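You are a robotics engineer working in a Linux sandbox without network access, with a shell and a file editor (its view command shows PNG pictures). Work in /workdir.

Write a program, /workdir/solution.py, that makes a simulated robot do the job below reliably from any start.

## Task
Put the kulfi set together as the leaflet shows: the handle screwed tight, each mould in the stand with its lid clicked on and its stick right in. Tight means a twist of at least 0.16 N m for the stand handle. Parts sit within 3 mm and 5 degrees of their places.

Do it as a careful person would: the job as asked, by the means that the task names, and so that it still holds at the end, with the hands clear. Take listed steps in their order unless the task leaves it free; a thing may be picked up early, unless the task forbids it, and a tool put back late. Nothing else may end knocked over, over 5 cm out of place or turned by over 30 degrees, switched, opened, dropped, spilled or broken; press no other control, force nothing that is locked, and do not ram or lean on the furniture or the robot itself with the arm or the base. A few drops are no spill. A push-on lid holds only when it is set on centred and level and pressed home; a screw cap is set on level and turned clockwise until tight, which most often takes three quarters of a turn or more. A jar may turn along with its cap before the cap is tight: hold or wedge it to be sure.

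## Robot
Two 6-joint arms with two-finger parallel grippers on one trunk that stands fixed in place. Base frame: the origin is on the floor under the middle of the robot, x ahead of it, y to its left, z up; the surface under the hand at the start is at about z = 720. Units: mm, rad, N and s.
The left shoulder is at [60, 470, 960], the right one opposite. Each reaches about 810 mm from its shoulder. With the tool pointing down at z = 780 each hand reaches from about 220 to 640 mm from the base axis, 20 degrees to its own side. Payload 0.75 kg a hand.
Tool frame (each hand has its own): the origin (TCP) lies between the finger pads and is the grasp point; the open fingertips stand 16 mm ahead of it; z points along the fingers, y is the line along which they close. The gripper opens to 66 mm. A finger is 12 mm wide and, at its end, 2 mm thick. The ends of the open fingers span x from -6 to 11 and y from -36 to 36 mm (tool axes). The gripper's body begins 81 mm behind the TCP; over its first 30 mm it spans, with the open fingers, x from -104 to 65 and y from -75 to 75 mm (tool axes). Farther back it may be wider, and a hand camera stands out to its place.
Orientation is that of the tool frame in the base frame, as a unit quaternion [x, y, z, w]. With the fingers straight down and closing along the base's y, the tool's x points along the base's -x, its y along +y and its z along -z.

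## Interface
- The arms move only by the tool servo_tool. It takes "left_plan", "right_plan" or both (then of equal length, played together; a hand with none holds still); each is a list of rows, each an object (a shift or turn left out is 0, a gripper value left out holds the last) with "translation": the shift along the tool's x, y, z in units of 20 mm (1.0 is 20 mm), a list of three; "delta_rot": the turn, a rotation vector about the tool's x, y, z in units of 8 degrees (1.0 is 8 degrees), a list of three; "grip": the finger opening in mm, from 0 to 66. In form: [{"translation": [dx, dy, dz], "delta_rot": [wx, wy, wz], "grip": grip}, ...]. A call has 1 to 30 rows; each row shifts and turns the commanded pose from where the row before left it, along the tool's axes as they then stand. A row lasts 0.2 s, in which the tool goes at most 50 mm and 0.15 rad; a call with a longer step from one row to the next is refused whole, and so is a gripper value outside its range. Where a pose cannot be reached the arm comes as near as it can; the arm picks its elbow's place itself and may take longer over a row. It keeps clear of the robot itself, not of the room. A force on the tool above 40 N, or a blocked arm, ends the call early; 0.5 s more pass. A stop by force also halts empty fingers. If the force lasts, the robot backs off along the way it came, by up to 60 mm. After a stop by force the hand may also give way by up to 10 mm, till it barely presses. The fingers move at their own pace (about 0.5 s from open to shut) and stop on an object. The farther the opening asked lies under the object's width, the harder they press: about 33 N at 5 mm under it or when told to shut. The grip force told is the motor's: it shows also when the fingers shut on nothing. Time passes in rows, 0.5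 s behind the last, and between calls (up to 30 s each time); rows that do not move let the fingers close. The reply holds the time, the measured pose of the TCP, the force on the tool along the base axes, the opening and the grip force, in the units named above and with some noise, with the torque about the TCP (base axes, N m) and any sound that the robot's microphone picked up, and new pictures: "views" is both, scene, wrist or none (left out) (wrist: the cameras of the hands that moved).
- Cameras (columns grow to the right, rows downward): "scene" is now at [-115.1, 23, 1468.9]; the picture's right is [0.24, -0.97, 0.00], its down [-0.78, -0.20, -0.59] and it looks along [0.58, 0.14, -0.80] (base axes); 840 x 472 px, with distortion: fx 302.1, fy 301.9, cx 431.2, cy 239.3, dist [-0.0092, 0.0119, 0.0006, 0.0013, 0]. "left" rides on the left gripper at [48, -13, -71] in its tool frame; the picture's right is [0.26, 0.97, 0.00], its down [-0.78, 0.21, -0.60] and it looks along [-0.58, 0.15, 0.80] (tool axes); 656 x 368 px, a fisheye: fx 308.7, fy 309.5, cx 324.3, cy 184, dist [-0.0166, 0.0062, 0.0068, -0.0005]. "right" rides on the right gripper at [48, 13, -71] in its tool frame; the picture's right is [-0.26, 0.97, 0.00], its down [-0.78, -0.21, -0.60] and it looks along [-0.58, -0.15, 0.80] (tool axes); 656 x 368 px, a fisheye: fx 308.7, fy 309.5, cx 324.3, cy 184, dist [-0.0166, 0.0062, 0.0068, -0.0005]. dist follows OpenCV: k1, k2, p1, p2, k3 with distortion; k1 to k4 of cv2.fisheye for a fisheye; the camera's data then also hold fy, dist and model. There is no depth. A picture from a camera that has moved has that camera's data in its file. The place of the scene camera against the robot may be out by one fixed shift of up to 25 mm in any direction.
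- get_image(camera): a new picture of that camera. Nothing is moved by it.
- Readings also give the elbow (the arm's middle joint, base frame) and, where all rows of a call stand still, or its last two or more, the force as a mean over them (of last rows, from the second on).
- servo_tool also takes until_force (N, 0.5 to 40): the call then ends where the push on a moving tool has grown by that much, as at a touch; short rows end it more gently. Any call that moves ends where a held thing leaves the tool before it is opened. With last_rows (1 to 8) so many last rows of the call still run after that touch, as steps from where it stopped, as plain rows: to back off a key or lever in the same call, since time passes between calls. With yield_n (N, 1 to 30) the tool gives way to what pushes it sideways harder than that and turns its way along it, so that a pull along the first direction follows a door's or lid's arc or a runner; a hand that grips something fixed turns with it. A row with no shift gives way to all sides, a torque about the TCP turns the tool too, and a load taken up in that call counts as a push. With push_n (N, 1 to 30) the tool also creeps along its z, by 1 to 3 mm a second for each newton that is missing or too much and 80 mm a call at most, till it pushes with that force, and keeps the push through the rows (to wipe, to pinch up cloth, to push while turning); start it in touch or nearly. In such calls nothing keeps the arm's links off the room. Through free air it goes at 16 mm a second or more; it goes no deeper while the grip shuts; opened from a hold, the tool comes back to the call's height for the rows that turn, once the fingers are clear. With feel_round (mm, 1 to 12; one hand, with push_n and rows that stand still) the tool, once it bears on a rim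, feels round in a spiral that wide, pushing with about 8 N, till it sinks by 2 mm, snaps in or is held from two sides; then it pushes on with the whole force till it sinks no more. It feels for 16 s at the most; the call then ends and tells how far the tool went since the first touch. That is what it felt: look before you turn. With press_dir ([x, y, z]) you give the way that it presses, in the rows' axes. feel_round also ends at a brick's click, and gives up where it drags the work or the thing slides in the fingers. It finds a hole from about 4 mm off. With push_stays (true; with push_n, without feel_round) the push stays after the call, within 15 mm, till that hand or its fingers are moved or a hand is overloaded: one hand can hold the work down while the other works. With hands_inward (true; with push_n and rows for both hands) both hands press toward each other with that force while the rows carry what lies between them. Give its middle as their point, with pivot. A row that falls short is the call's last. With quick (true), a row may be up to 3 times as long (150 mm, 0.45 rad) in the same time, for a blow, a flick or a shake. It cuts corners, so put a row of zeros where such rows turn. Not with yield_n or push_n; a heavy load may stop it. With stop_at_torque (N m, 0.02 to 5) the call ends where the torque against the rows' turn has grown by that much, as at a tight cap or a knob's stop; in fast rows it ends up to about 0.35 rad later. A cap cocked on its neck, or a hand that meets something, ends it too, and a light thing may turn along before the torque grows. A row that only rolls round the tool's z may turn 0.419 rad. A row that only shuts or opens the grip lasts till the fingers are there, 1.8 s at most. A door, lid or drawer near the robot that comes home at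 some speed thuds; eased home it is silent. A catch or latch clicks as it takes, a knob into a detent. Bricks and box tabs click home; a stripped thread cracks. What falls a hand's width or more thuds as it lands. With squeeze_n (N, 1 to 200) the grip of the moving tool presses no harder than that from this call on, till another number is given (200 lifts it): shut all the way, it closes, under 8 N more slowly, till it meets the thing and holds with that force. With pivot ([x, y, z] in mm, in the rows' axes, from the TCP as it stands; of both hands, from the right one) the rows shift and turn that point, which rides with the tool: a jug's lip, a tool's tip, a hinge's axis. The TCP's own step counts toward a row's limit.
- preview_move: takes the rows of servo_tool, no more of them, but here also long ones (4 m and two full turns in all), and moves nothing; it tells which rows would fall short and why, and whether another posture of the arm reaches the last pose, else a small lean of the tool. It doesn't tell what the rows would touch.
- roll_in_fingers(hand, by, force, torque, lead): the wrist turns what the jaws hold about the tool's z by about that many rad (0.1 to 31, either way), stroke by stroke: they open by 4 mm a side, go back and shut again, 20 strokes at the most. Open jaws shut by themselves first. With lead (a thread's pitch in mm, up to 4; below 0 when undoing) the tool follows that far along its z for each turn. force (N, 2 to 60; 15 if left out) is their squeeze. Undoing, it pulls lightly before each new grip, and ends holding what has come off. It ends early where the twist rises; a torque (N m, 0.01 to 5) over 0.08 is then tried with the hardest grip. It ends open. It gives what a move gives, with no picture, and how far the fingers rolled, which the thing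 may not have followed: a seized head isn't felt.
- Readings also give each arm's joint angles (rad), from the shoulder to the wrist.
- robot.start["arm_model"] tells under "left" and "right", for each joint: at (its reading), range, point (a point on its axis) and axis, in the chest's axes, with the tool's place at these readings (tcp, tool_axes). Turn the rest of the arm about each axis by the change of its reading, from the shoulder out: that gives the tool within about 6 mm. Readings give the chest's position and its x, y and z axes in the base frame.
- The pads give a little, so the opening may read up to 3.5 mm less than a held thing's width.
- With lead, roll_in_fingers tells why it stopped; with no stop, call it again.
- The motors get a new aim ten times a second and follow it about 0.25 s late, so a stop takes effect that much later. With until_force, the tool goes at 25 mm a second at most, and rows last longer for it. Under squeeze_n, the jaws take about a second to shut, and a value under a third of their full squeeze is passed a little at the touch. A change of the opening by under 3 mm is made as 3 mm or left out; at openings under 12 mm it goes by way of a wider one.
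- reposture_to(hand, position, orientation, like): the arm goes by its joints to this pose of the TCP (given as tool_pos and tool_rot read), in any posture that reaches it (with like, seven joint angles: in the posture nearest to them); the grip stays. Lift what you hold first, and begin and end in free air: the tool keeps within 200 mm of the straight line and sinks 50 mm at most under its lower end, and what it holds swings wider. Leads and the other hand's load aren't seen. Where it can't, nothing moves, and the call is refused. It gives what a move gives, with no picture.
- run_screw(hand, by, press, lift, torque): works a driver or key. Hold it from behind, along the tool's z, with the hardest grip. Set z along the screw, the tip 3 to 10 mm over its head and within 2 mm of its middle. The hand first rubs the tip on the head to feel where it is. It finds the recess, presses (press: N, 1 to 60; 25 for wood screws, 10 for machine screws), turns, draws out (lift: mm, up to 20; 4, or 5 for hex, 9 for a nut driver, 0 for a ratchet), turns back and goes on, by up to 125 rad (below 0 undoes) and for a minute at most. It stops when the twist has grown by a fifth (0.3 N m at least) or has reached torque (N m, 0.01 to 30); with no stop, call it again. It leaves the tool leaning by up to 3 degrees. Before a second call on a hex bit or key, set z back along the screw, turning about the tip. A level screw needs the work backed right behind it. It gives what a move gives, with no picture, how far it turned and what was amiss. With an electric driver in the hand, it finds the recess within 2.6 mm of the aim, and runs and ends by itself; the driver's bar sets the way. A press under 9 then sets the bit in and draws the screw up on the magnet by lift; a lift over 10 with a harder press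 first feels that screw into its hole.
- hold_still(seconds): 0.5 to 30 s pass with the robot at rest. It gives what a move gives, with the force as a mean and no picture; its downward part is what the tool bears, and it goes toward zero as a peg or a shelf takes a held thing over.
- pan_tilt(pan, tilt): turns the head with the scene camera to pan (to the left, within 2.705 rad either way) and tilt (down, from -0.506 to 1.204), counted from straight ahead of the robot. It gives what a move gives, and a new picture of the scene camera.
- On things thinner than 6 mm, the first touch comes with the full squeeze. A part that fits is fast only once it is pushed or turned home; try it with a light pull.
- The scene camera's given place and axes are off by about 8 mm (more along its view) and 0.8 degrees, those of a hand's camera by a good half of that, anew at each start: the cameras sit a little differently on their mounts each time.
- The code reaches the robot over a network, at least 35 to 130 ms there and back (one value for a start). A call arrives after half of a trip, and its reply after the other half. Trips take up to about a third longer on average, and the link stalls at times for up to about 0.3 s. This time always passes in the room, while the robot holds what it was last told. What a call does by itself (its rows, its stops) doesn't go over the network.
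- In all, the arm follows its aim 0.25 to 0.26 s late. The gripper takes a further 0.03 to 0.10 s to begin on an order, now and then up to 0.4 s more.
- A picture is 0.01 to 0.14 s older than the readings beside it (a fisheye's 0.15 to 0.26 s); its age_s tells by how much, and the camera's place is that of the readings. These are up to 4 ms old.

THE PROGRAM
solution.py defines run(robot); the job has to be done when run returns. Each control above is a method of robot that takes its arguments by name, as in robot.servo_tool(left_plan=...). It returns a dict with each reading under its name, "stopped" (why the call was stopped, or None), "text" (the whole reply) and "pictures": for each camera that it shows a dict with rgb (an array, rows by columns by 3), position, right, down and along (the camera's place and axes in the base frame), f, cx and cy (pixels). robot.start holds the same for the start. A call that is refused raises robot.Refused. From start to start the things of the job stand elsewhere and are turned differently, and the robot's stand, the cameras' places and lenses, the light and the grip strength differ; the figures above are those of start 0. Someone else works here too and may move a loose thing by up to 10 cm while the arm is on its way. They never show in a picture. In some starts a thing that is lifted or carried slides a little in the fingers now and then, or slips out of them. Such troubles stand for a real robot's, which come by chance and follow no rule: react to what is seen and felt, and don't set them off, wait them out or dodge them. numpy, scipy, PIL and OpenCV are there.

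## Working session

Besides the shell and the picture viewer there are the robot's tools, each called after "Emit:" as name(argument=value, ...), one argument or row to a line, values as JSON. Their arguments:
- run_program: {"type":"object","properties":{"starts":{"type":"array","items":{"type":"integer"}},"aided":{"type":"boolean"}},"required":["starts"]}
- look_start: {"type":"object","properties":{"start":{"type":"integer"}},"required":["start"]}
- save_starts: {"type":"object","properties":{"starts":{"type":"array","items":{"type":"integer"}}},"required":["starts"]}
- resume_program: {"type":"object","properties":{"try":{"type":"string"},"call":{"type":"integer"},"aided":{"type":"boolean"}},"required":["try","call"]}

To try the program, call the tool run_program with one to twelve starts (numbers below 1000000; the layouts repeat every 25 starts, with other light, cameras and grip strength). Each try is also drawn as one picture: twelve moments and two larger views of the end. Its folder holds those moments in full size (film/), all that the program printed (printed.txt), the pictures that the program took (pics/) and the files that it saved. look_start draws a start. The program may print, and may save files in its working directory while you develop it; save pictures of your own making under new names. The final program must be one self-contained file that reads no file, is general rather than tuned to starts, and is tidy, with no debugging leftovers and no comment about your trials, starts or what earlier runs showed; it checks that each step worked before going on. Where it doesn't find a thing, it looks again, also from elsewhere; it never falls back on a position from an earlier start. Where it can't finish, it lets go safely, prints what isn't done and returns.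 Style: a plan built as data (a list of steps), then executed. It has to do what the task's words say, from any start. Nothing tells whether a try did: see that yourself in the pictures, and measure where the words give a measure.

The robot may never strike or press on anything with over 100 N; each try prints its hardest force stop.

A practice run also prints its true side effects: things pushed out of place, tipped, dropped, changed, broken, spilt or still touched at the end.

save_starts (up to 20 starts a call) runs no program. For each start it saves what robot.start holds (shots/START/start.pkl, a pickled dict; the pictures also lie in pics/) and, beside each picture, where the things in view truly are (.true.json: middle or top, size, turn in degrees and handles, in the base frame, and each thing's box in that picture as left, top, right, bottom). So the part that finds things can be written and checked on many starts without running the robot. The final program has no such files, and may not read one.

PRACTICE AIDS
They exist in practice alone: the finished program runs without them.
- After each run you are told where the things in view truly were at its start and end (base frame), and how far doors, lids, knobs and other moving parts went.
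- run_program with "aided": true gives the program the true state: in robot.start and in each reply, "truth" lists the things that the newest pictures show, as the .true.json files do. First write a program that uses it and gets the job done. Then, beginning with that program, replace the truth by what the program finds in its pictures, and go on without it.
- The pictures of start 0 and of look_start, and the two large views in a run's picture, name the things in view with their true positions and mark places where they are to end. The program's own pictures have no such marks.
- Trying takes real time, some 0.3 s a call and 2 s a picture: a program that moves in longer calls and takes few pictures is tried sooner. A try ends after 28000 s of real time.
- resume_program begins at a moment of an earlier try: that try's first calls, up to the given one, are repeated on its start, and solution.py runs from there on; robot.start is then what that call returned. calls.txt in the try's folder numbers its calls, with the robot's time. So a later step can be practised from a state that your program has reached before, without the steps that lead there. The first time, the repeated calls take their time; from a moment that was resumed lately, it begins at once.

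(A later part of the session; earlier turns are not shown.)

```bash
cd /workdir && cat t50.py; grep -n "held thing\|left the tool" runs/051_start146/calls.txt | head; ls runs/051_start146/pics | wc -l; head -3 runs/051_start146/calls.txt; cat src/room.py
```

```text
"""t50.py RUNDIR t0 t1 [scale cols]: montage of a clean run's pictures between two robot times"""
import sys,glob,cv2,numpy as np
run,t0,t1=sys.argv[1],float(sys.argv[2]),float(sys.argv[3]); sc=float(sys.argv[4]) if len(sys.argv)>4 else .33; cols=int(sys.argv[5]) if len(sys.argv)>5 else 6
C=[l.split() for l in open(run+'/calls.txt')]; C=[(int(c[0]),float(c[1])) for c in C if c[3] in('get_image','pan_tilt')]
P=sorted(glob.glob(run+'/pics/*.png'),key=lambda p:int(p.split('/')[-1].split('_')[0]))[3:]
tiles=[]
for (n,t),p in zip(C,P):
    if t0<=t<=t1:
        im=cv2.resize(cv2.imread(p),None,fx=sc,fy=sc,interpolation=cv2.INTER_AREA); im=cv2.resize(im,(int(656*sc),int(368*sc)))
        tiles.append(cv2.putText(im,'%ds %s'%(t,p.split('/')[-1][:5]),(2,12),0,.42,(0,255,255),1))
while len(tiles)%cols: tiles.append(0*tiles[0])
cv2.imwrite('v/a.png',np.vstack([np.hstack(tiles[i:i+cols]) for i in range(0,len(tiles),cols)])); print(len(C),len(P),len(tiles))
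438
1 0.8 s reposture_to
2 1.6 s reposture_to
3 4.9 s servo_tool
from arm import *  #dev
from scipy.sparse.csgraph import dijkstra  #dev
# ---------------------------------------------------------------- things, and free ways between them

PAD_MIDDLE, PAD_END = np.array([0.5, 0.0, 4.0]), np.array([1.5, 0.0, 13.0])


class Kind:
    """What all things of one sort have in common.

    They are held with the pad point (tool axes) at grip_height, where they are grip_width wide;
    support is the share of their edges that a picture has to show.
    """

    def __init__(self, name, count, shape, looks, grip_height=0.0, grip_width=0.0, pad=PAD_MIDDLE, support=None):
        self.name, self.count, self.shape, self.looks, self.support = name, count, shape, looks, support
        self.grip_height, self.grip_width, self.pad = grip_height, grip_width, pad
        rings = [np.array([x, y, z]) + r * spokes(int(4 + 0.7 * r)) for x, y, r0, z0, r1, z1, _ in shape.cones
                 for r, z in np.linspace((r0, z0), (r1, z1), int(2 + (z1 - z0) / 12))]
        points = np.vstack([shape.edges[:, :3]] + rings)
        self.cloud = points[np.unique(np.round(points / 5), axis=0, return_index=True)[1]]
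        self.radius, self.height = np.hypot(points[:, 0], points[:, 1]).max(), points[:, 2].max()


STAND = Kind("stand", 1, stand_shape(), STAND_LOOKS, 62.0, 6.0, PAD_END, 0.4)
HANDLE = Kind("handle", 1, handle_shape(), HANDLE_LOOKS, 117.0, 27.4, PAD_MIDDLE, 0.32)
MOULD = Kind("mould", 4, mould_shape(), MOULD_LOOKS, 82.0, 42.0, PAD_MIDDLE, 0.29)
LID = Kind("lid", 4, lid_shape(), LID_LOOKS, 20.5, 16.8, PAD_END, 0.35)
STICK = Kind("stick", 4, stick_shape(), STICK_LOOKS, 100.0, 12.8, PAD_MIDDLE, 0.38)
BLOCK = Kind("stick block", 1, block_shape(), BLOCK_LOOKS, 30.0)
LEAFLET = Kind("leaflet", 1, leaflet_shape(), LEAFLET_LOOKS)
KINDS = (STAND, HANDLE, MOULD, LID, STICK, BLOCK, LEAFLET)
HANDLE_BY_SHAFT = Kind("handle", 1, HANDLE.shape, HANDLE_LOOKS, 45.0, 10.0, PAD_MIDDLE, HANDLE.support)


class Thing:
    """A thing that has yet to be found, or is at the place of its frame."""

    def __init__(self, world, kind):
        self.kind, self.frame = kind, Frame(world, world.table, np.eye(4), FIXED)
        self.found, self.seen, self.lost_at = False, False, None

    @property
    def at(self):
        return self.frame.at

    def rides_on(self, frame):
        above = self.frame
        while above is not None and above is not frame:
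            above = getattr(above, "parent", None)
        return above is frame

    @contextmanager
    def handled_lying(self):
        """For this while a handle is gripped by its shaft, which lies nearer to where it stood than its knob."""
        kind = self.kind
        self.kind = HANDLE_BY_SHAFT if kind is HANDLE else kind
        try:
            yield
        finally:
            self.kind = kind


FINGER = finger_solids(0.0).hulls[:2]
BODY = gripper_body()
BODY_CORNERS = np.vstack([box(*spans) for spans in GRIPPER_BOXES])
BODY_EDGES = np.vstack([box(*[np.linspace(*span, 9) if i == k else span for i, span in enumerate(spans)])
                        for spans in GRIPPER_BOXES for k in range(3)])
PLATFORM_FRONT, PLATFORM_TOP = 180.0, 838.0
PLATFORM = Shape()
PLATFORM.hull(box((-400, PLATFORM_FRONT), (-700, 700), (0, PLATFORM_TOP)))


def platform_gap(points):
    """The distance to the platform that the arms stand on."""
    return np.maximum(points[:, 0] - PLATFORM_FRONT, points[:, 2] - PLATFORM_TOP).min()


def arm_cloud(hand, q, width):
    """Balls (centre and radius) that cover an arm with room to spare."""
    T, joints, _ = chain(hand, q)
    fingers = [(0, side * (width / 2 + out), z) for side in (1, -1) for out, z in ((0, 10), (8, -15), (16, -45))]
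    hand_points = apply(T, np.vstack([BODY_CORNERS, fingers]))
    links = np.vstack([np.linspace(joints[2], joints[3], 8), np.linspace(joints[3], apply(T, (0, 0, -110)), 3)])
    return np.vstack([np.insert(hand_points, 3, 35.0, axis=1), np.insert(links, 3, 75.0, axis=1)])


class Space:
    """What an arm has to keep clear of: a floor, some things and further balls."""

    def __init__(self, things, balls=(), floor=TABLE_Z):
        self.floor = floor
        self.balls = np.vstack([np.insert(apply(t.at, t.kind.cloud), 3, 0.0, axis=1) for t in things]
                               + list(balls) + [np.zeros((1, 4))])

    def gaps(self, arm, q, width, load=None):
        """How far the floor, the platform, the things and the further balls are from an arm.

        Its fingers are at that opening, and a load is a kind with its pose in the tool.
        """
        T, joints, _ = chain(arm.hand, q)
        body, tips = apply(T, BODY_EDGES), apply(T, box([2], (-width / 2, width / 2), [17]))
        heights, to_platform = [body[:, 2].min(), tips[:, 2].min() + 6], [platform_gap(tips) - 10]
        if platform_gap(body) < 50:
            as_read = forward(arm.hand, arm.tool.motor_joints(q))
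            to_platform += [platform_gap(body) + 8, platform_gap(apply(as_read, BODY_EDGES))]
        centres, radii = self.balls[:, :3], self.balls[:, 3]
        off, forearm = centres - joints[2], unit(joints[3] - joints[2])
        to_balls = np.linalg.norm(off - np.outer(np.clip(off @ forearm, 0, FOREARM), forearm), axis=1) - 40
        points = (centres - T[:3, 3]) @ T[:3, :3]
        near = np.linalg.norm(points - (0, 0, -60), axis=1) - radii < 220
        points = points[near]
        folded = np.column_stack([points[:, 0], np.abs(points[:, 1]) - width / 2, points[:, 2]])
        to_near = [(at @ planes[:, :3].T + planes[:, 3]).max(1)
                   for hulls, at in ((BODY.hulls, points), (FINGER, folded)) for planes in hulls]
        if load:
            kind, carried_points = load[0], apply(T @ load[1], load[0].cloud)
            x, y, z = apply(inv(load[1]), points).T
            to_near.append(np.max([np.hypot(x, y) - kind.radius, -z, z - kind.height], axis=0))
            heights.append(carried_points[:, 2].min())
            to_platform.append(platform_gap(carried_points))
        to_balls[near] = np.min([to_balls[near], *to_near], axis=0)
        to_balls -= radii
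        return np.array([min(heights) - self.floor, min(to_platform), to_balls[radii == 0].min(),
                         to_balls[radii > 0].min(initial=np.inf)])

    def clearance(self, arm, q, width, load=None):
        return self.gaps(arm, q, width, load).min()

    def least(self, arm, poses, width, load=None, enough=0.0):
        """The least clearance over tool poses; -inf if one is out of reach."""
        joints = [inverse(arm.hand, T, EASY_REACH) for T in poses]
        gap = np.inf if all(q is not None for q in joints) else -np.inf
        for q in joints:
            if gap > enough:
                gap = min(gap, self.clearance(arm, q, width, load))
        return gap


JOINT_TRAVEL = np.array([550.0, 550.0, 400.0, 200.0, 250.0, 200.0])


def joint_travel(a, b):
    return np.linalg.norm((b - a) * JOINT_TRAVEL)


def joint_steps(a, b, length):
    return np.linspace(a, b, 2 + int(joint_travel(a, b) / length))[1:]


def route(space, arm, start, goal, width, load, distance=18.0):
    """Corners of a short way in joint space that keeps its distance, but from what is nearer at its ends."""
    def clear(q):
        slack = [gaps - 1 + distance / 120 * max(0.0, joint_travel(end, q) - 25) for end, gaps in ends]
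        return (space.gaps(arm, q, width, load) >= np.min(slack, axis=0, initial=distance)).all()

    ends = [(q, space.gaps(arm, q, width, load)) for q in (start, goal)]
    detours = [shifted(forward(arm.hand, q), up * UP + rot_z(q[0]) @ (-back, aside, 0)) for q in (start, goal)
               for up in (0, 45, 100, 170) for back in (0, 50, 130, 220) for aside in (0, -90, 90)]
    nodes = [start, goal] + [q for q in (inverse(arm.hand, T, EASY_REACH) for T in detours) if q is not None]
    spots = np.array(nodes) * JOINT_TRAVEL
    cost, checked = np.linalg.norm(spots[:, None] - spots, axis=2) + 30, set()
    for i in range(2, len(nodes)):
        if not clear(nodes[i]):
            cost[i] = cost[:, i] = 0
    while True:
        lengths, before = dijkstra(cost, indices=1, return_predecessors=True)
        if not np.isfinite(lengths[0]):
            if distance > 8:
                return route(space, arm, start, goal, width, load, 8.0)
            raise NoWay("the %s arm finds no free way" % arm.hand)
        way = [0]
        while way[-1] != 1:
            way.append(before[way[-1]])
        for i, j in zip(way, way[1:]):
            if (i, j) not in checked and not all(map(clear, joint_steps(nodes[i], nodes[j], 12.0))):
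                cost[i, j] = cost[j, i] = 0
                break
            checked.add((i, j))
        else:
            return [nodes[i] for i in way]
```

```bash
cd /workdir && cat src/exp22.py src/exp21.py src/dev.py mk.sh dry2.py
```

```text
_take=Carrier.take; _DONE=set()
def take(J,way):
    _take(J,way); t=way.thing; arm=way.arm
    if t.kind is LID and t not in _DONE and len(J.loose(LID))==1:
        _DONE.add(t); spots=apply(J.stand.at,(PLATE+9)*spokes(4)+14*UP); sp=J.space(without=[t]); best=[]
        for p in spots:
            for lean in (held_lean(t),held_lean(t)+.2,held_lean(t)+.35):
                c,h=J.best_heading(arm,sp,LID,pose(p),lean,5); best.append((c+3*lean,p,h,lean))
        c,p,h,lean=min(best,key=first)
        if np.isfinite(c):
            T=grasp_pose(LID,pose(p),h,lean); J.go_to_work(arm,[backed(T,30),T]); arm.move(T)
            print('TROUBLE PROVOKED',t.at[:3,3].round()); arm.grip(arm.width+14); arm.move(backed(arm.at,40)); arm.grip(0)
            raise Trouble('dropped')
Carrier.take=take
_plan=make_plan
def make_plan(job): return _plan(job)[:11]
_track=Arm.track; _DONE=set()
def track(A,joints,free=True):
    t=A.held
    if t and t.kind is LID and t not in _DONE and sys._getframe(1).f_code.co_name=='travel':
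        _DONE.add(t); rng=np.random.default_rng(A.robot.n); k=rng.integers(1,len(joints)+1)
        _track(A,joints[:k],free); print('TROUBLE PROVOKED',t.at[:3,3].round(),k,len(joints)); A.grip(A.width+12); A.grip(0)
        raise Trouble('dropped')
    _track(A,joints,free)
Arm.track=track
_plan=make_plan
def make_plan(job): return _plan(job)[:11]
def run(robot):
    try: _run(robot)
    finally:
        L=open('log.txt').read().split('\n')
        builtins.print('\n'.join([l[:110] for l in L if l.startswith(('TROUBLE','Not done','The kulfi')) and 'dropped' not in l][:8]))
import pickle,time
np.set_printoptions(precision=2,suppress=True,linewidth=170)
TRUE_KINDS={'kulfi stand':STAND,'kulfi mould':MOULD,'kulfi stick':STICK,'mould lid':LID,'stand handle':HANDLE}
class Counted:
    def __init__(s,r,n=0): s.r=r; s.n=n; s.start=r.start; s.Refused=r.Refused; s.truth=r.start.get('truth'); s.t=0
    def __getattr__(s,k):
        if k.startswith('__') or k=='r': raise AttributeError(k)
        f=getattr(s.r,k)
        def g(**a):
            s.n+=1; r=f(**a); s.t=r.get('time',s.t)
            if r.get('pictures'): s.truth=r.get('truth'); pickle.dump(dict(n=s.n,truth=s.truth),_DUMP); s.pic=list(r['pictures'].values())[0]
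            return r
        return g
    def __getstate__(s): return dict(n=s.n)
def _names(): return {id(v):k for k,v in globals().items() if (isinstance(v,type) and v.__module__==Counted.__module__) or isinstance(v,Kind)}
def checkpoint(L,name):
    N=_names()
    class P(pickle.Pickler):
        def persistent_id(s,o): return N.get(id(o))
    if L.table_view: L.table_view.maps=None
    if name in ('s07','s09','s11','s16'): L.robot.get_image(camera='scene')
    P(open('%s_%d.ck'%(name,L.robot.n),'wb')).dump(L); print('  CHECKPOINT',name,'call',L.robot.n,'t',L.robot.t)
def restore(robot,path):
    class U(pickle.Unpickler):
        def persistent_load(s,k): return globals()[k]
    L=U(open(path,'rb')).load(); L.robot.__init__(robot,L.robot.n); return L
DEV={}
def dev_job(j): return j
def dev_read(s,r):
    x={k:v for k,v in r.items() if not k.startswith(('left','right','chest','head')) and k not in('stopped','text','time','truth','pictures')}
    if x: print('  EXTRA',s.robot.n,x)
def dev_move(A,d,rest):
    f=sys._getframe(2); pickle.dump(dict(d,n=A.robot.n,t=A.robot.t,q=A.tool.q,a=solve(A.hand,A.aim),rest=rest,by=f.f_code.co_name,free=f.f_locals.get('free'),held=A.held and A.held.kind.name,F=np.r_[A.force,A.moment],w=A.width),_DUMP)
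def dev_picture(s,P,arm):
    DEV['im']=cv2.resize(P.rgb[...,::-1],None,fx=2,fy=2,interpolation=cv2.INTER_CUBIC); DEV['out']=[]
def dev_fit(s,P,t,f,good,T,cov,camera):
    back=inv(camera.at)
    bl=[(('finger',round(a.width)),back@a.at,1.0) for a in s.arms]+[('body',back@a.at,1.0) for a in s.arms if a.camera is not camera]+[(o.kind.name,back@o.at,0.3) for o in s.things if o is not t]
    pickle.dump(dict(n=s.robot.n,hand=camera.parent.hand,kind=t.kind.name,id=s.inventory.index(t),T=T,cov=cov,bl=[(a,b.astype(np.float32),c) for a,b,c in bl],fit=f.T,good=good,held=isinstance(t.frame.parent,Tool),on=t.rides_on(s.stand.frame),cam=camera.at,seen=t.seen,sup=f.support,count=f.count,luck=f.luck,sur=f.surprise),_DUMP); _DUMP.flush()
    DEV['out'].append((t,good,'%s%s n%d s%.2f-%.2f x%.0f'%(t.kind.name,'' if good else '!!',f.count,f.support,f.luck,f.surprise)))
    uv=P.project(apply(f.T,f.line.points))
    for p,g in zip(uv,f.share.sum(1)>0.4): cv2.circle(DEV['im'],tuple(np.round(((p+0.5)*2-0.5)*16).astype(int)),10,((0,255,0) if good else (0,255,255)) if g else (0,0,255),-1,cv2.LINE_AA,4)
def dev_looked(s,arm,wanted):
    h=arm.hand if arm else 'scene'
    cv2.imwrite('o%04d_%s.jpg'%(s.robot.n,h),DEV['im'],[1,80])
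    print('  look',s.robot.n,h,'; '.join(x for t,g,x in DEV['out'] if t in wanted or t.kind is STAND),'|',' '.join(x.replace(' ',',') for t,g,x in DEV['out'] if t not in wanted and t.kind is not STAND and not g))
def true(s,t):
    c=apply(t.at,t.kind.height/2*UP); L=[x for x in s.robot.truth or [] if TRUE_KINDS.get(x['name']) is t.kind]
    if not L: return None
    x=min(L,key=lambda x:np.linalg.norm(np.array(x['centre'])-c)); return 'TRUE',x['centre'],x['yaw'],x['tilt'],x['foot_top_z'],'est',c.round(1).tolist(),round(float(np.degrees(np.arccos(min(1,t.at[2,2])))),1)
def state(s,A,tag):
    print(tag,'t',s.robot.t,'tcp',A.at[:3,3],'F',A.force,'M',A.moment,'w',A.width,'lag',(A.lag()*1e3).round(0))
def dev_release(s,arm): pass
for f in (dev_release,dev_read,dev_picture,dev_fit,dev_looked,true,state): setattr(Bench,f.__name__,f)
import builtins,sys,io
_LOG=open('log.txt','w'); _DUMP=open('fits.pkl','wb')
def print(*a,**k):
    builtins.print(*a,file=_LOG,**k); _LOG.flush()
_run=run
def run(robot):
    try: _run(robot)
    finally:
        L=open('log.txt').read().split('\n')
        builtins.print('\n'.join([l[:130] for l in L if l.startswith(('TROUBLE','Not done','The kulfi','NO SNAP'))][:7]))
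#!/bin/bash
# mk.sh [dev [expN]]
cd /workdir; ./build.sh kin cam fit shapes parts world spot arm room eyes moves survey carry job "$@"
"""offline dry run of the planning with a perfect arm and no pictures"""
import sys,time,pickle,traceback,io,contextlib
import numpy as np
import solution as S
from solution import *
from t14 import truth
class Fake:
    class Refused(Exception): pass
    def __init__(s,n):
        s.start=pickle.load(open(f'shots/{n}/start.pkl','rb')); s.start['truth']=list({(t['name'],tuple(t['centre'])):t for m in (n%25,n%25+25,n%25+50) for t in truth(m)}.values()); s.t=0
        s.aim={h:forward(h,read_joints(s.start,h)) for h in HANDS}; s.w=dict.fromkeys(HANDS,66.); s.q={h:solve(h,s.aim[h]) for h in HANDS}; s.rolls=0
    def reply(s,**k):
        r=dict(stopped=None,time=round(s.t,1)); r.update(k)
        for h in HANDS:
            T,P,_=chain(h,s.q[h]); r.update({h+'_tool_pos':T[:3,3],h+'_tool_rot':Rotation.from_matrix(T[:3,:3]).as_quat(),h+'_joint angles':np.insert(s.q[h]*MIRROR[h],2,0),h+'_elbow':P[2],h+'_gripper_width':s.w[h],h+'_force':[0,0,0],h+'_moment':[0,0,0.5*(s.rolls>=2)]})
        return r
    def reposture_to(s,hand,**k): s.aim[hand]=forward(hand,s.q[hand]); s.t+=1; return s.reply()
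    def get_image(s,camera): return dict(pictures={camera:s.start['pictures'][camera]})
    def pan_tilt(s,**k): return s.reply()
    def servo_tool(s,**k):
        for h in HANDS:
            for r in k.get(h+'_plan',[]):
                w=np.radians(8)*np.array(r.get('delta_rot',[0,0,0.])); assert np.linalg.norm(w)<0.15 or (np.abs(w[:2]).max()<1e-6 and not any(r['translation'])),r
                s.aim[h]=s.aim[h]@pose(20*np.array(r['translation']),rot(w)); g=gravity_torques(h,s.q[h]); a=solve(h,s.aim[h])-SAG_PER_LOAD*g; F=FRICTION+FRICTION_PER_LOAD*abs(g); s.q[h]=np.clip(s.q[h],a-F,a+F); s.t+=0.2
                if 'grip' in r:
                    s.w[h]=r['grip']
                    if r['grip']==0:
                        p=forward(h,s.q[h])[:3,3]; t=min(s.J.things,key=lambda t:np.linalg.norm(apply(t.at,t.kind.grip_height*UP)-p)); s.w[h]=t.kind.grip_width-1
        s.t+=0.6
        if 'stop_at_torque' in k:
            s.rolls+=1
            if s.rolls>=2: s.J.handle.frame.T[2,3]=HUB_TOP; return s.reply(stopped='torque')
        return s.reply(heard='snap')
def look(s,arm,*w):
    s.robot.r.pics=getattr(s.robot.r,'pics',0)+1
    for t in w: t.seen=True
    return [True]*len(w)
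def spot(s,look,places,count=8):
    out=[]
    for t in R.start['truth']:
        k={**TRUE_KINDS,'stick block':BLOCK,'leaflet':LEAFLET}.get(t['name'])
        if k and look is k.looks[0]:
            T=pose([*t['centre'][:2],720],rot_z(np.radians(t['yaw']+90*(k is LEAFLET))))@pose([-96*(k is LEAFLET),0,0])@look.rest; out.append((0.9,T))
    return out or [(0.9,pose([760,0,720]))]*(look is LEAFLET.looks[0])
Overview.spot=spot; import builtins; S.print=print=builtins.print; run=S._run
Bench.look=look; Bench.dev_read=lambda s,r:None; S.checkpoint=lambda *a:None
init=Job.__init__
def init2(s,r): init(s,r); r.r.J=s
Job.__init__=init2

KIND={'h':HANDLE,'m':MOULD,'s':STICK}[sys.argv[1]]
plan0=S.make_plan
def plan(job):
    P=plan0(job); st={}
    def topple():
        for k in (HANDLE,MOULD,LID,STICK):
            loose=job.loose(k); keep=loose[CASE%len(loose)] if k is KIND else None
            for t in loose:
                if t is not keep:
                    job.tight=True; nb,j=next(iter(job.open_joints(k).items())); expect_in(t,j); job.stacks[nb].append(t)
            if keep: break
        a=CASE*2.4; T=pose(keep.at[:3,3]*(1,1,0)+(KIND.grip_height+(45 if KIND is STICK else 10))*np.array([np.cos(a),np.sin(a),0]),rot_z(a))@KIND.looks[-1].rest
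        sp=job.space(without=[keep])
        while np.linalg.norm(sp.balls[:,None,:3]-apply(shifted(T,720*UP),KIND.cloud[::3]),axis=2).min()<12:
            a+=0.4; T=pose(keep.at[:3,3]*(1,1,0)+(KIND.grip_height+(45 if KIND is STICK else 10))*np.array([np.cos(a),np.sin(a),0]),rot_z(a))@KIND.looks[-1].rest
            assert a<CASE*2.4+7
        keep.frame.reset(job.world.table,T,SLID); st[0]=1; print('STAND topple',apply(T,KIND.grip_height*UP)[:2].round(),round(np.degrees(a)%360))
    return [P[0],Step('topple',topple,lambda:bool(st),1),[p for p in P if p.goal in('set the handle on the stand','put mould 4 in the stand','put stick 4 in')][(HANDLE,MOULD,STICK).index(KIND)]]
S.make_plan=plan
for n in map(int,sys.argv[2:]):
    R=Fake(n%25); CASE=n; t=time.time(); o=io.StringIO()
    with contextlib.redirect_stdout(o):
        try: run(R)
        except Exception as e: print('FAIL',repr(e)); print(''.join('FAIL '+l+'\n' for l in traceback.format_exc().split('\n')[-12:] if 'File' in l))
    print('==',n,'cpu %.0f robot %.0f pics %d'%(time.time()-t,R.t,getattr(R,'pics',0)))
    print(' | '.join(l.replace('CHOOSE ','').replace('lean ','').replace('pick ','').replace('put ','').replace('left','L').replace('right','R') for l in o.getvalue().split('\n') if l.startswith(('CHOOSE','STAND','FAIL','TROUBLE','Not done'))))
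```

```bash
cd /workdir && python3 t50.py runs/051_start146 690 800 0.5 4
```

```text
216 216 20
```

View /workdir/v/a.png

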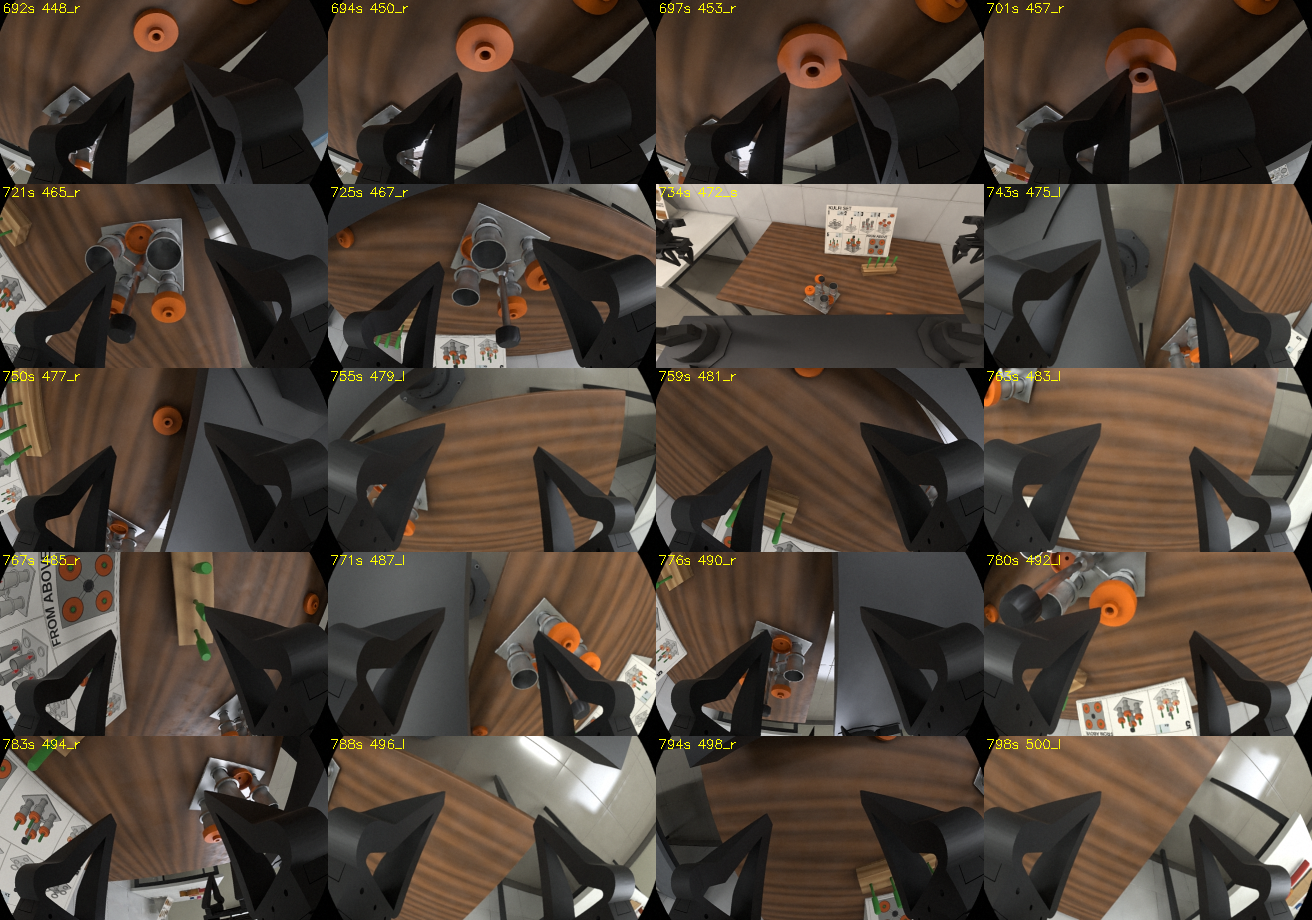

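```bash
cd /workdir && python3 -c "
import cv2,glob,numpy as np
a=cv2.imread(glob.glob('runs/051_start146/pics/465_r*.png')[0])[40:220,150:400]
b=cv2.imread(glob.glob('runs/051_start146/pics/494_r*.png')[0])[20:200,370:620]
cv2.imwrite('v/a.png',cv2.resize(np.hstack([a,b]),None,fx=2.5,fy=2.5,interpolation=cv2.INTER_CUBIC))"
```

```text
(no output)
```

View /workdir/v/a.png

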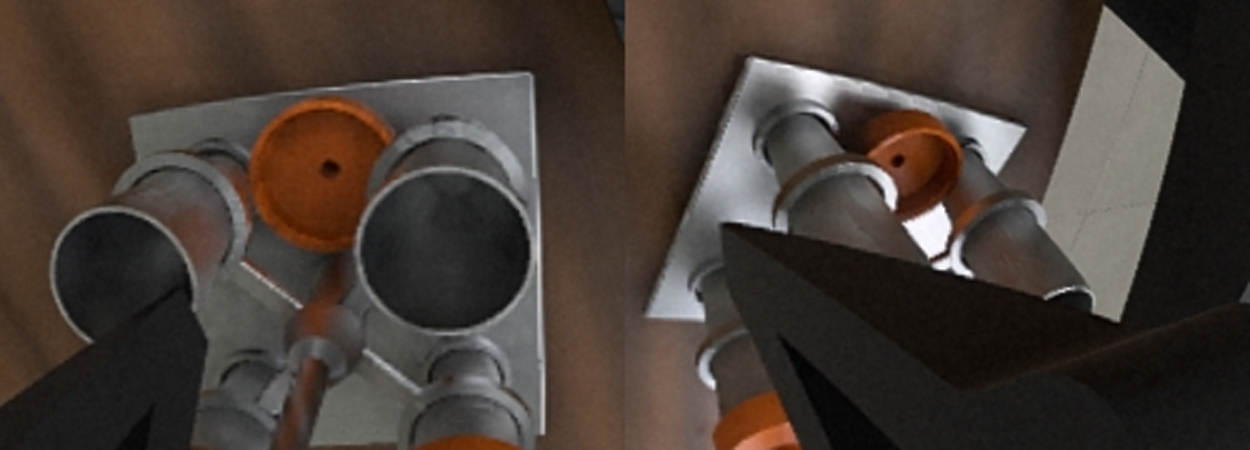

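```bash
cd /workdir && ls runs/051_start153/film; python3 - <<'E'
import cv2,glob,numpy as np
tiles=[]
for s in (139,140,141,142,143,145,147,149,150,152,153,146):
    im=cv2.imread(f'runs/051_start{s}/film.png')
    f=sorted(glob.glob(f'runs/051_start{s}/film/*.png'))
    cand=[p for p in f if 'end' not in p.split('/')[-1]]
    im=cv2.imread(cand[-1])
    h,w=im.shape[:2]
    c=im[int(.12*h):int(.80*h),int(.28*w):int(.82*w)]
    c=cv2.resize(c,(440,310))
    tiles.append(cv2.putText(c,str(s),(4,18),0,.6,(0,255,255),2))
cv2.imwrite('v/b.png',np.vstack([np.hstack(tiles[i:i+4]) for i in range(0,12,4)]))
E
python3 t50.py runs/051_start153 70 135 0.45 5; sed -n 30,75p runs/051_start153/calls.txt | tr '\n' ';'
```

```text
00_0s.png
01_36s.png
02_80s.png
03_120s.png
04_173s.png
05_250s.png
06_346s.png
07_483s.png
08_664s.png
09_783s.png
10_916s.png
11_1045s.png
208 208 20
30 67.5 s get_image;31 73.0 s servo_tool;32 73.0 s get_image;33 76.8 s servo_tool;34 77.7 s servo_tool;35 77.8 s get_image;36 80.0 s servo_tool;37 80.1 s get_image;38 82.2 s servo_tool;39 82.2 s get_image;40 83.5 s servo_tool;41 84.5 s servo_tool;42 87.1 s servo_tool;43 88.7 s servo_tool;44 90.2 s servo_tool;45 90.3 s get_image;46 93.3 s servo_tool;47 94.1 s reposture_to;48 95.1 s servo_tool;49 97.5 s servo_tool;50 97.5 s get_image;51 100.9 s servo_tool;52 101.8 s servo_tool;53 101.9 s get_image;54 104.0 s servo_tool;55 104.1 s get_image;56 106.0 s servo_tool;57 106.1 s get_image;58 107.4 s servo_tool;59 108.3 s servo_tool;60 110.9 s servo_tool;61 111.0 s get_image;62 114.0 s servo_tool;63 114.1 s get_image;64 116.4 s servo_tool;65 116.4 s get_image;66 117.7 s servo_tool;67 120.0 s servo_tool;68 120.1 s get_image;69 123.8 s servo_tool;70 124.8 s servo_tool;71 124.8 s get_image;72 127.1 s servo_tool;73 127.2 s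 get_image;74 129.1 s servo_tool;75 129.1 s get_image;
```

View /workdir/v/b.png

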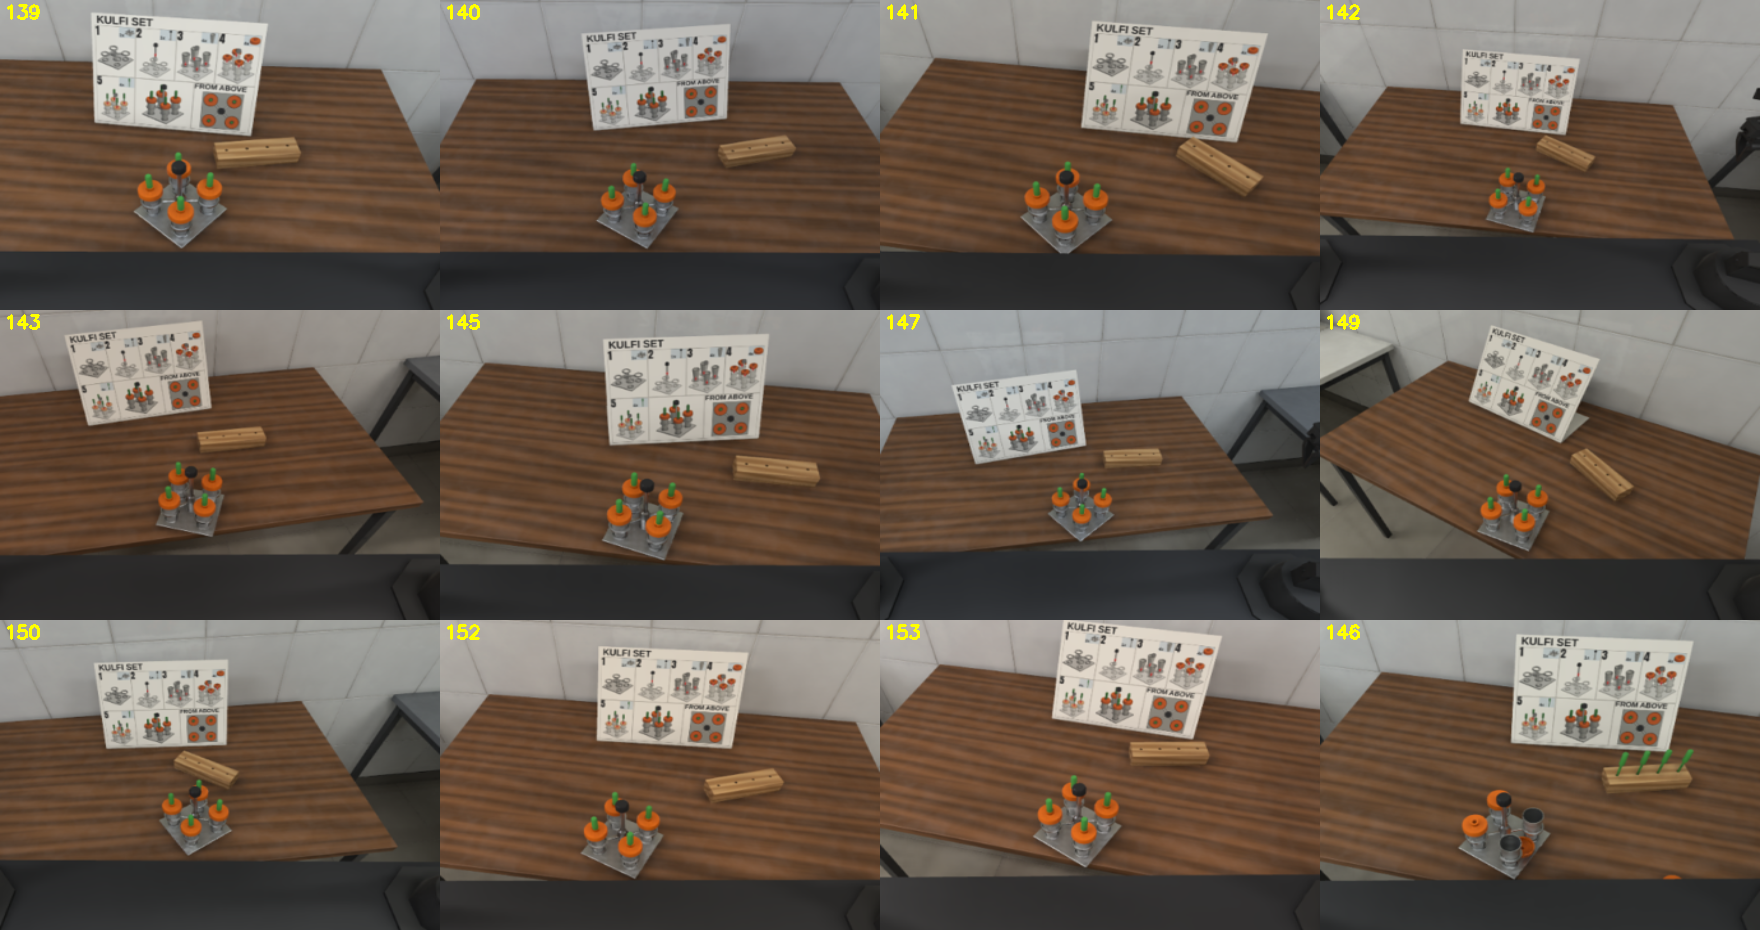

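View /workdir/v/a.png

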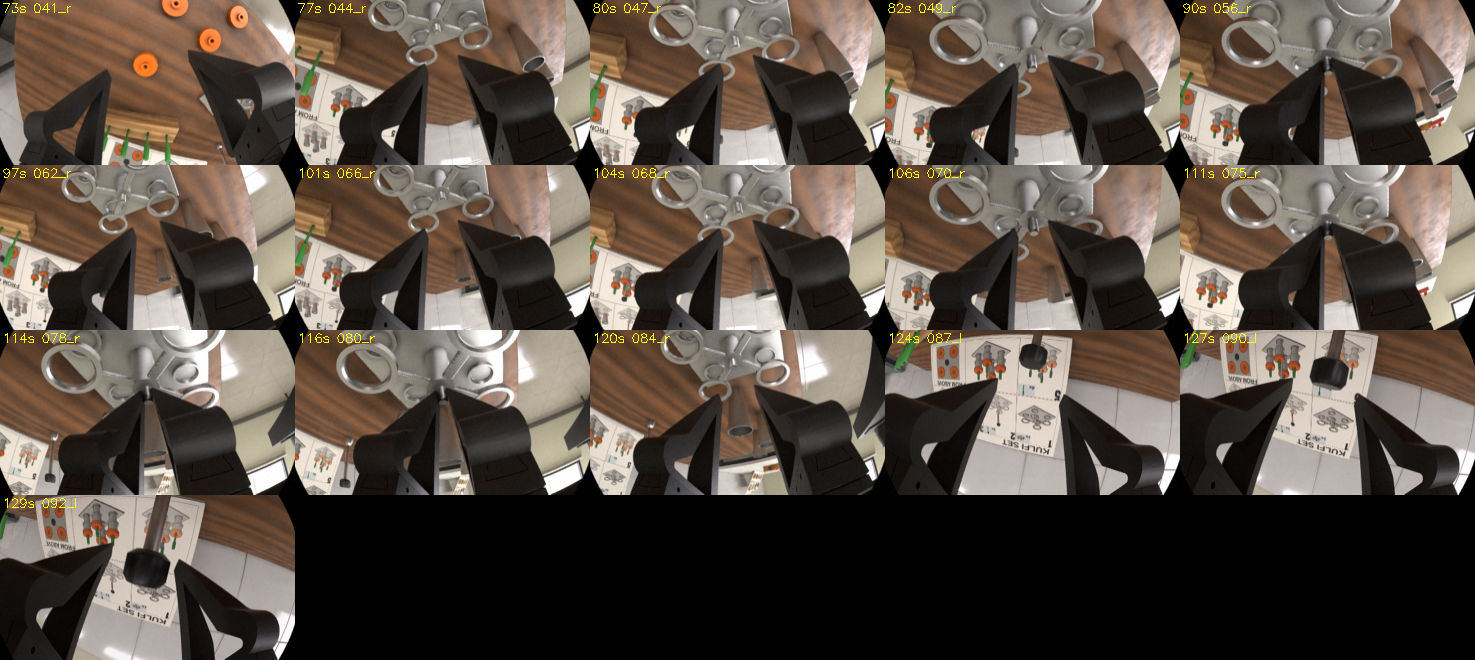

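```bash
cd /workdir && cmp solution.py runs/051_start153/solution.py && echo "identical to the file that ran"; python3 -m py_compile solution.py && echo compiles; python3 unused.py; grep -nE "open\(|pickle|imwrite|truth|#dev|checkpoint|np\.load|np\.save|TODO|trial|earlier run" solution.py; grep -n "print(" solution.py; sed -n 1,30p solution.py
```

```text
identical to the file that ran
compiles
unused [('run', 2308)]
twice []
2327 lines; long: []
['print(self.lose(arm.held, "has slipped out of the fingers"))', 'print("Not done:", "; ".join(step.goal for step in plan if not step.is_done()))', 'print("%s: %s" % (step.goal, trouble))', 'print("The kulfi set is put together.")']
2231:                print(self.lose(arm.held, "has slipped out of the fingers"))
2316:            print("Not done:", "; ".join(step.goal for step in plan if not step.is_done()))
2323:            print("%s: %s" % (step.goal, trouble))
2326:    print("The kulfi set is put together.")
"""Put the kulfi set together: screw the handle onto the stand, then fit the moulds, the lids and the sticks.

The head camera spots the things by colour. The hand cameras then fit each thing's edges, and one filter learns
from these fits where the things are and how far the arms' readings are off. One hand works while the other one
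watches. The plan, at the end of this file, is a list of steps, each with a check of whether it is done.
"""
from collections import Counter, namedtuple
from contextlib import contextmanager, suppress
from functools import lru_cache, partial

import cv2
import numpy as np
from scipy.ndimage import map_coordinates
from scipy.sparse.csgraph import dijkstra
from scipy.spatial import ConvexHull, KDTree
from scipy.spatial.transform import Rotation

# ---------------------------------------------------------------- geometry

UP = np.array([0.0, 0.0, 1.0])
DOWN = np.diag([-1.0, 1.0, -1.0])
HANDS = ("left", "right")
MIRROR = {"left": np.array([-1.0, 1, 1, -1, 1, -1]), "right": np.ones(6)}
SHOULDER = {"left": np.array([60.0, 470.0, 960.0]), "right": np.array([60.0, -470.0, 960.0])}
UPPER_ARM = np.array([59.55, 0.0, 300.0])
FOREARM = 300.0
WRIST_TO_TCP = 199.75
FULL_REACH, EASY_REACH = 603.0, 596.0
Q_LOW = np.array([-3.05, -1.81, 0.035, -3.05, -1.83, -3.05])
Q_HIGH = np.array([3.05, 1.22, 3.10, 3.05, 2.19, 3.05])
```

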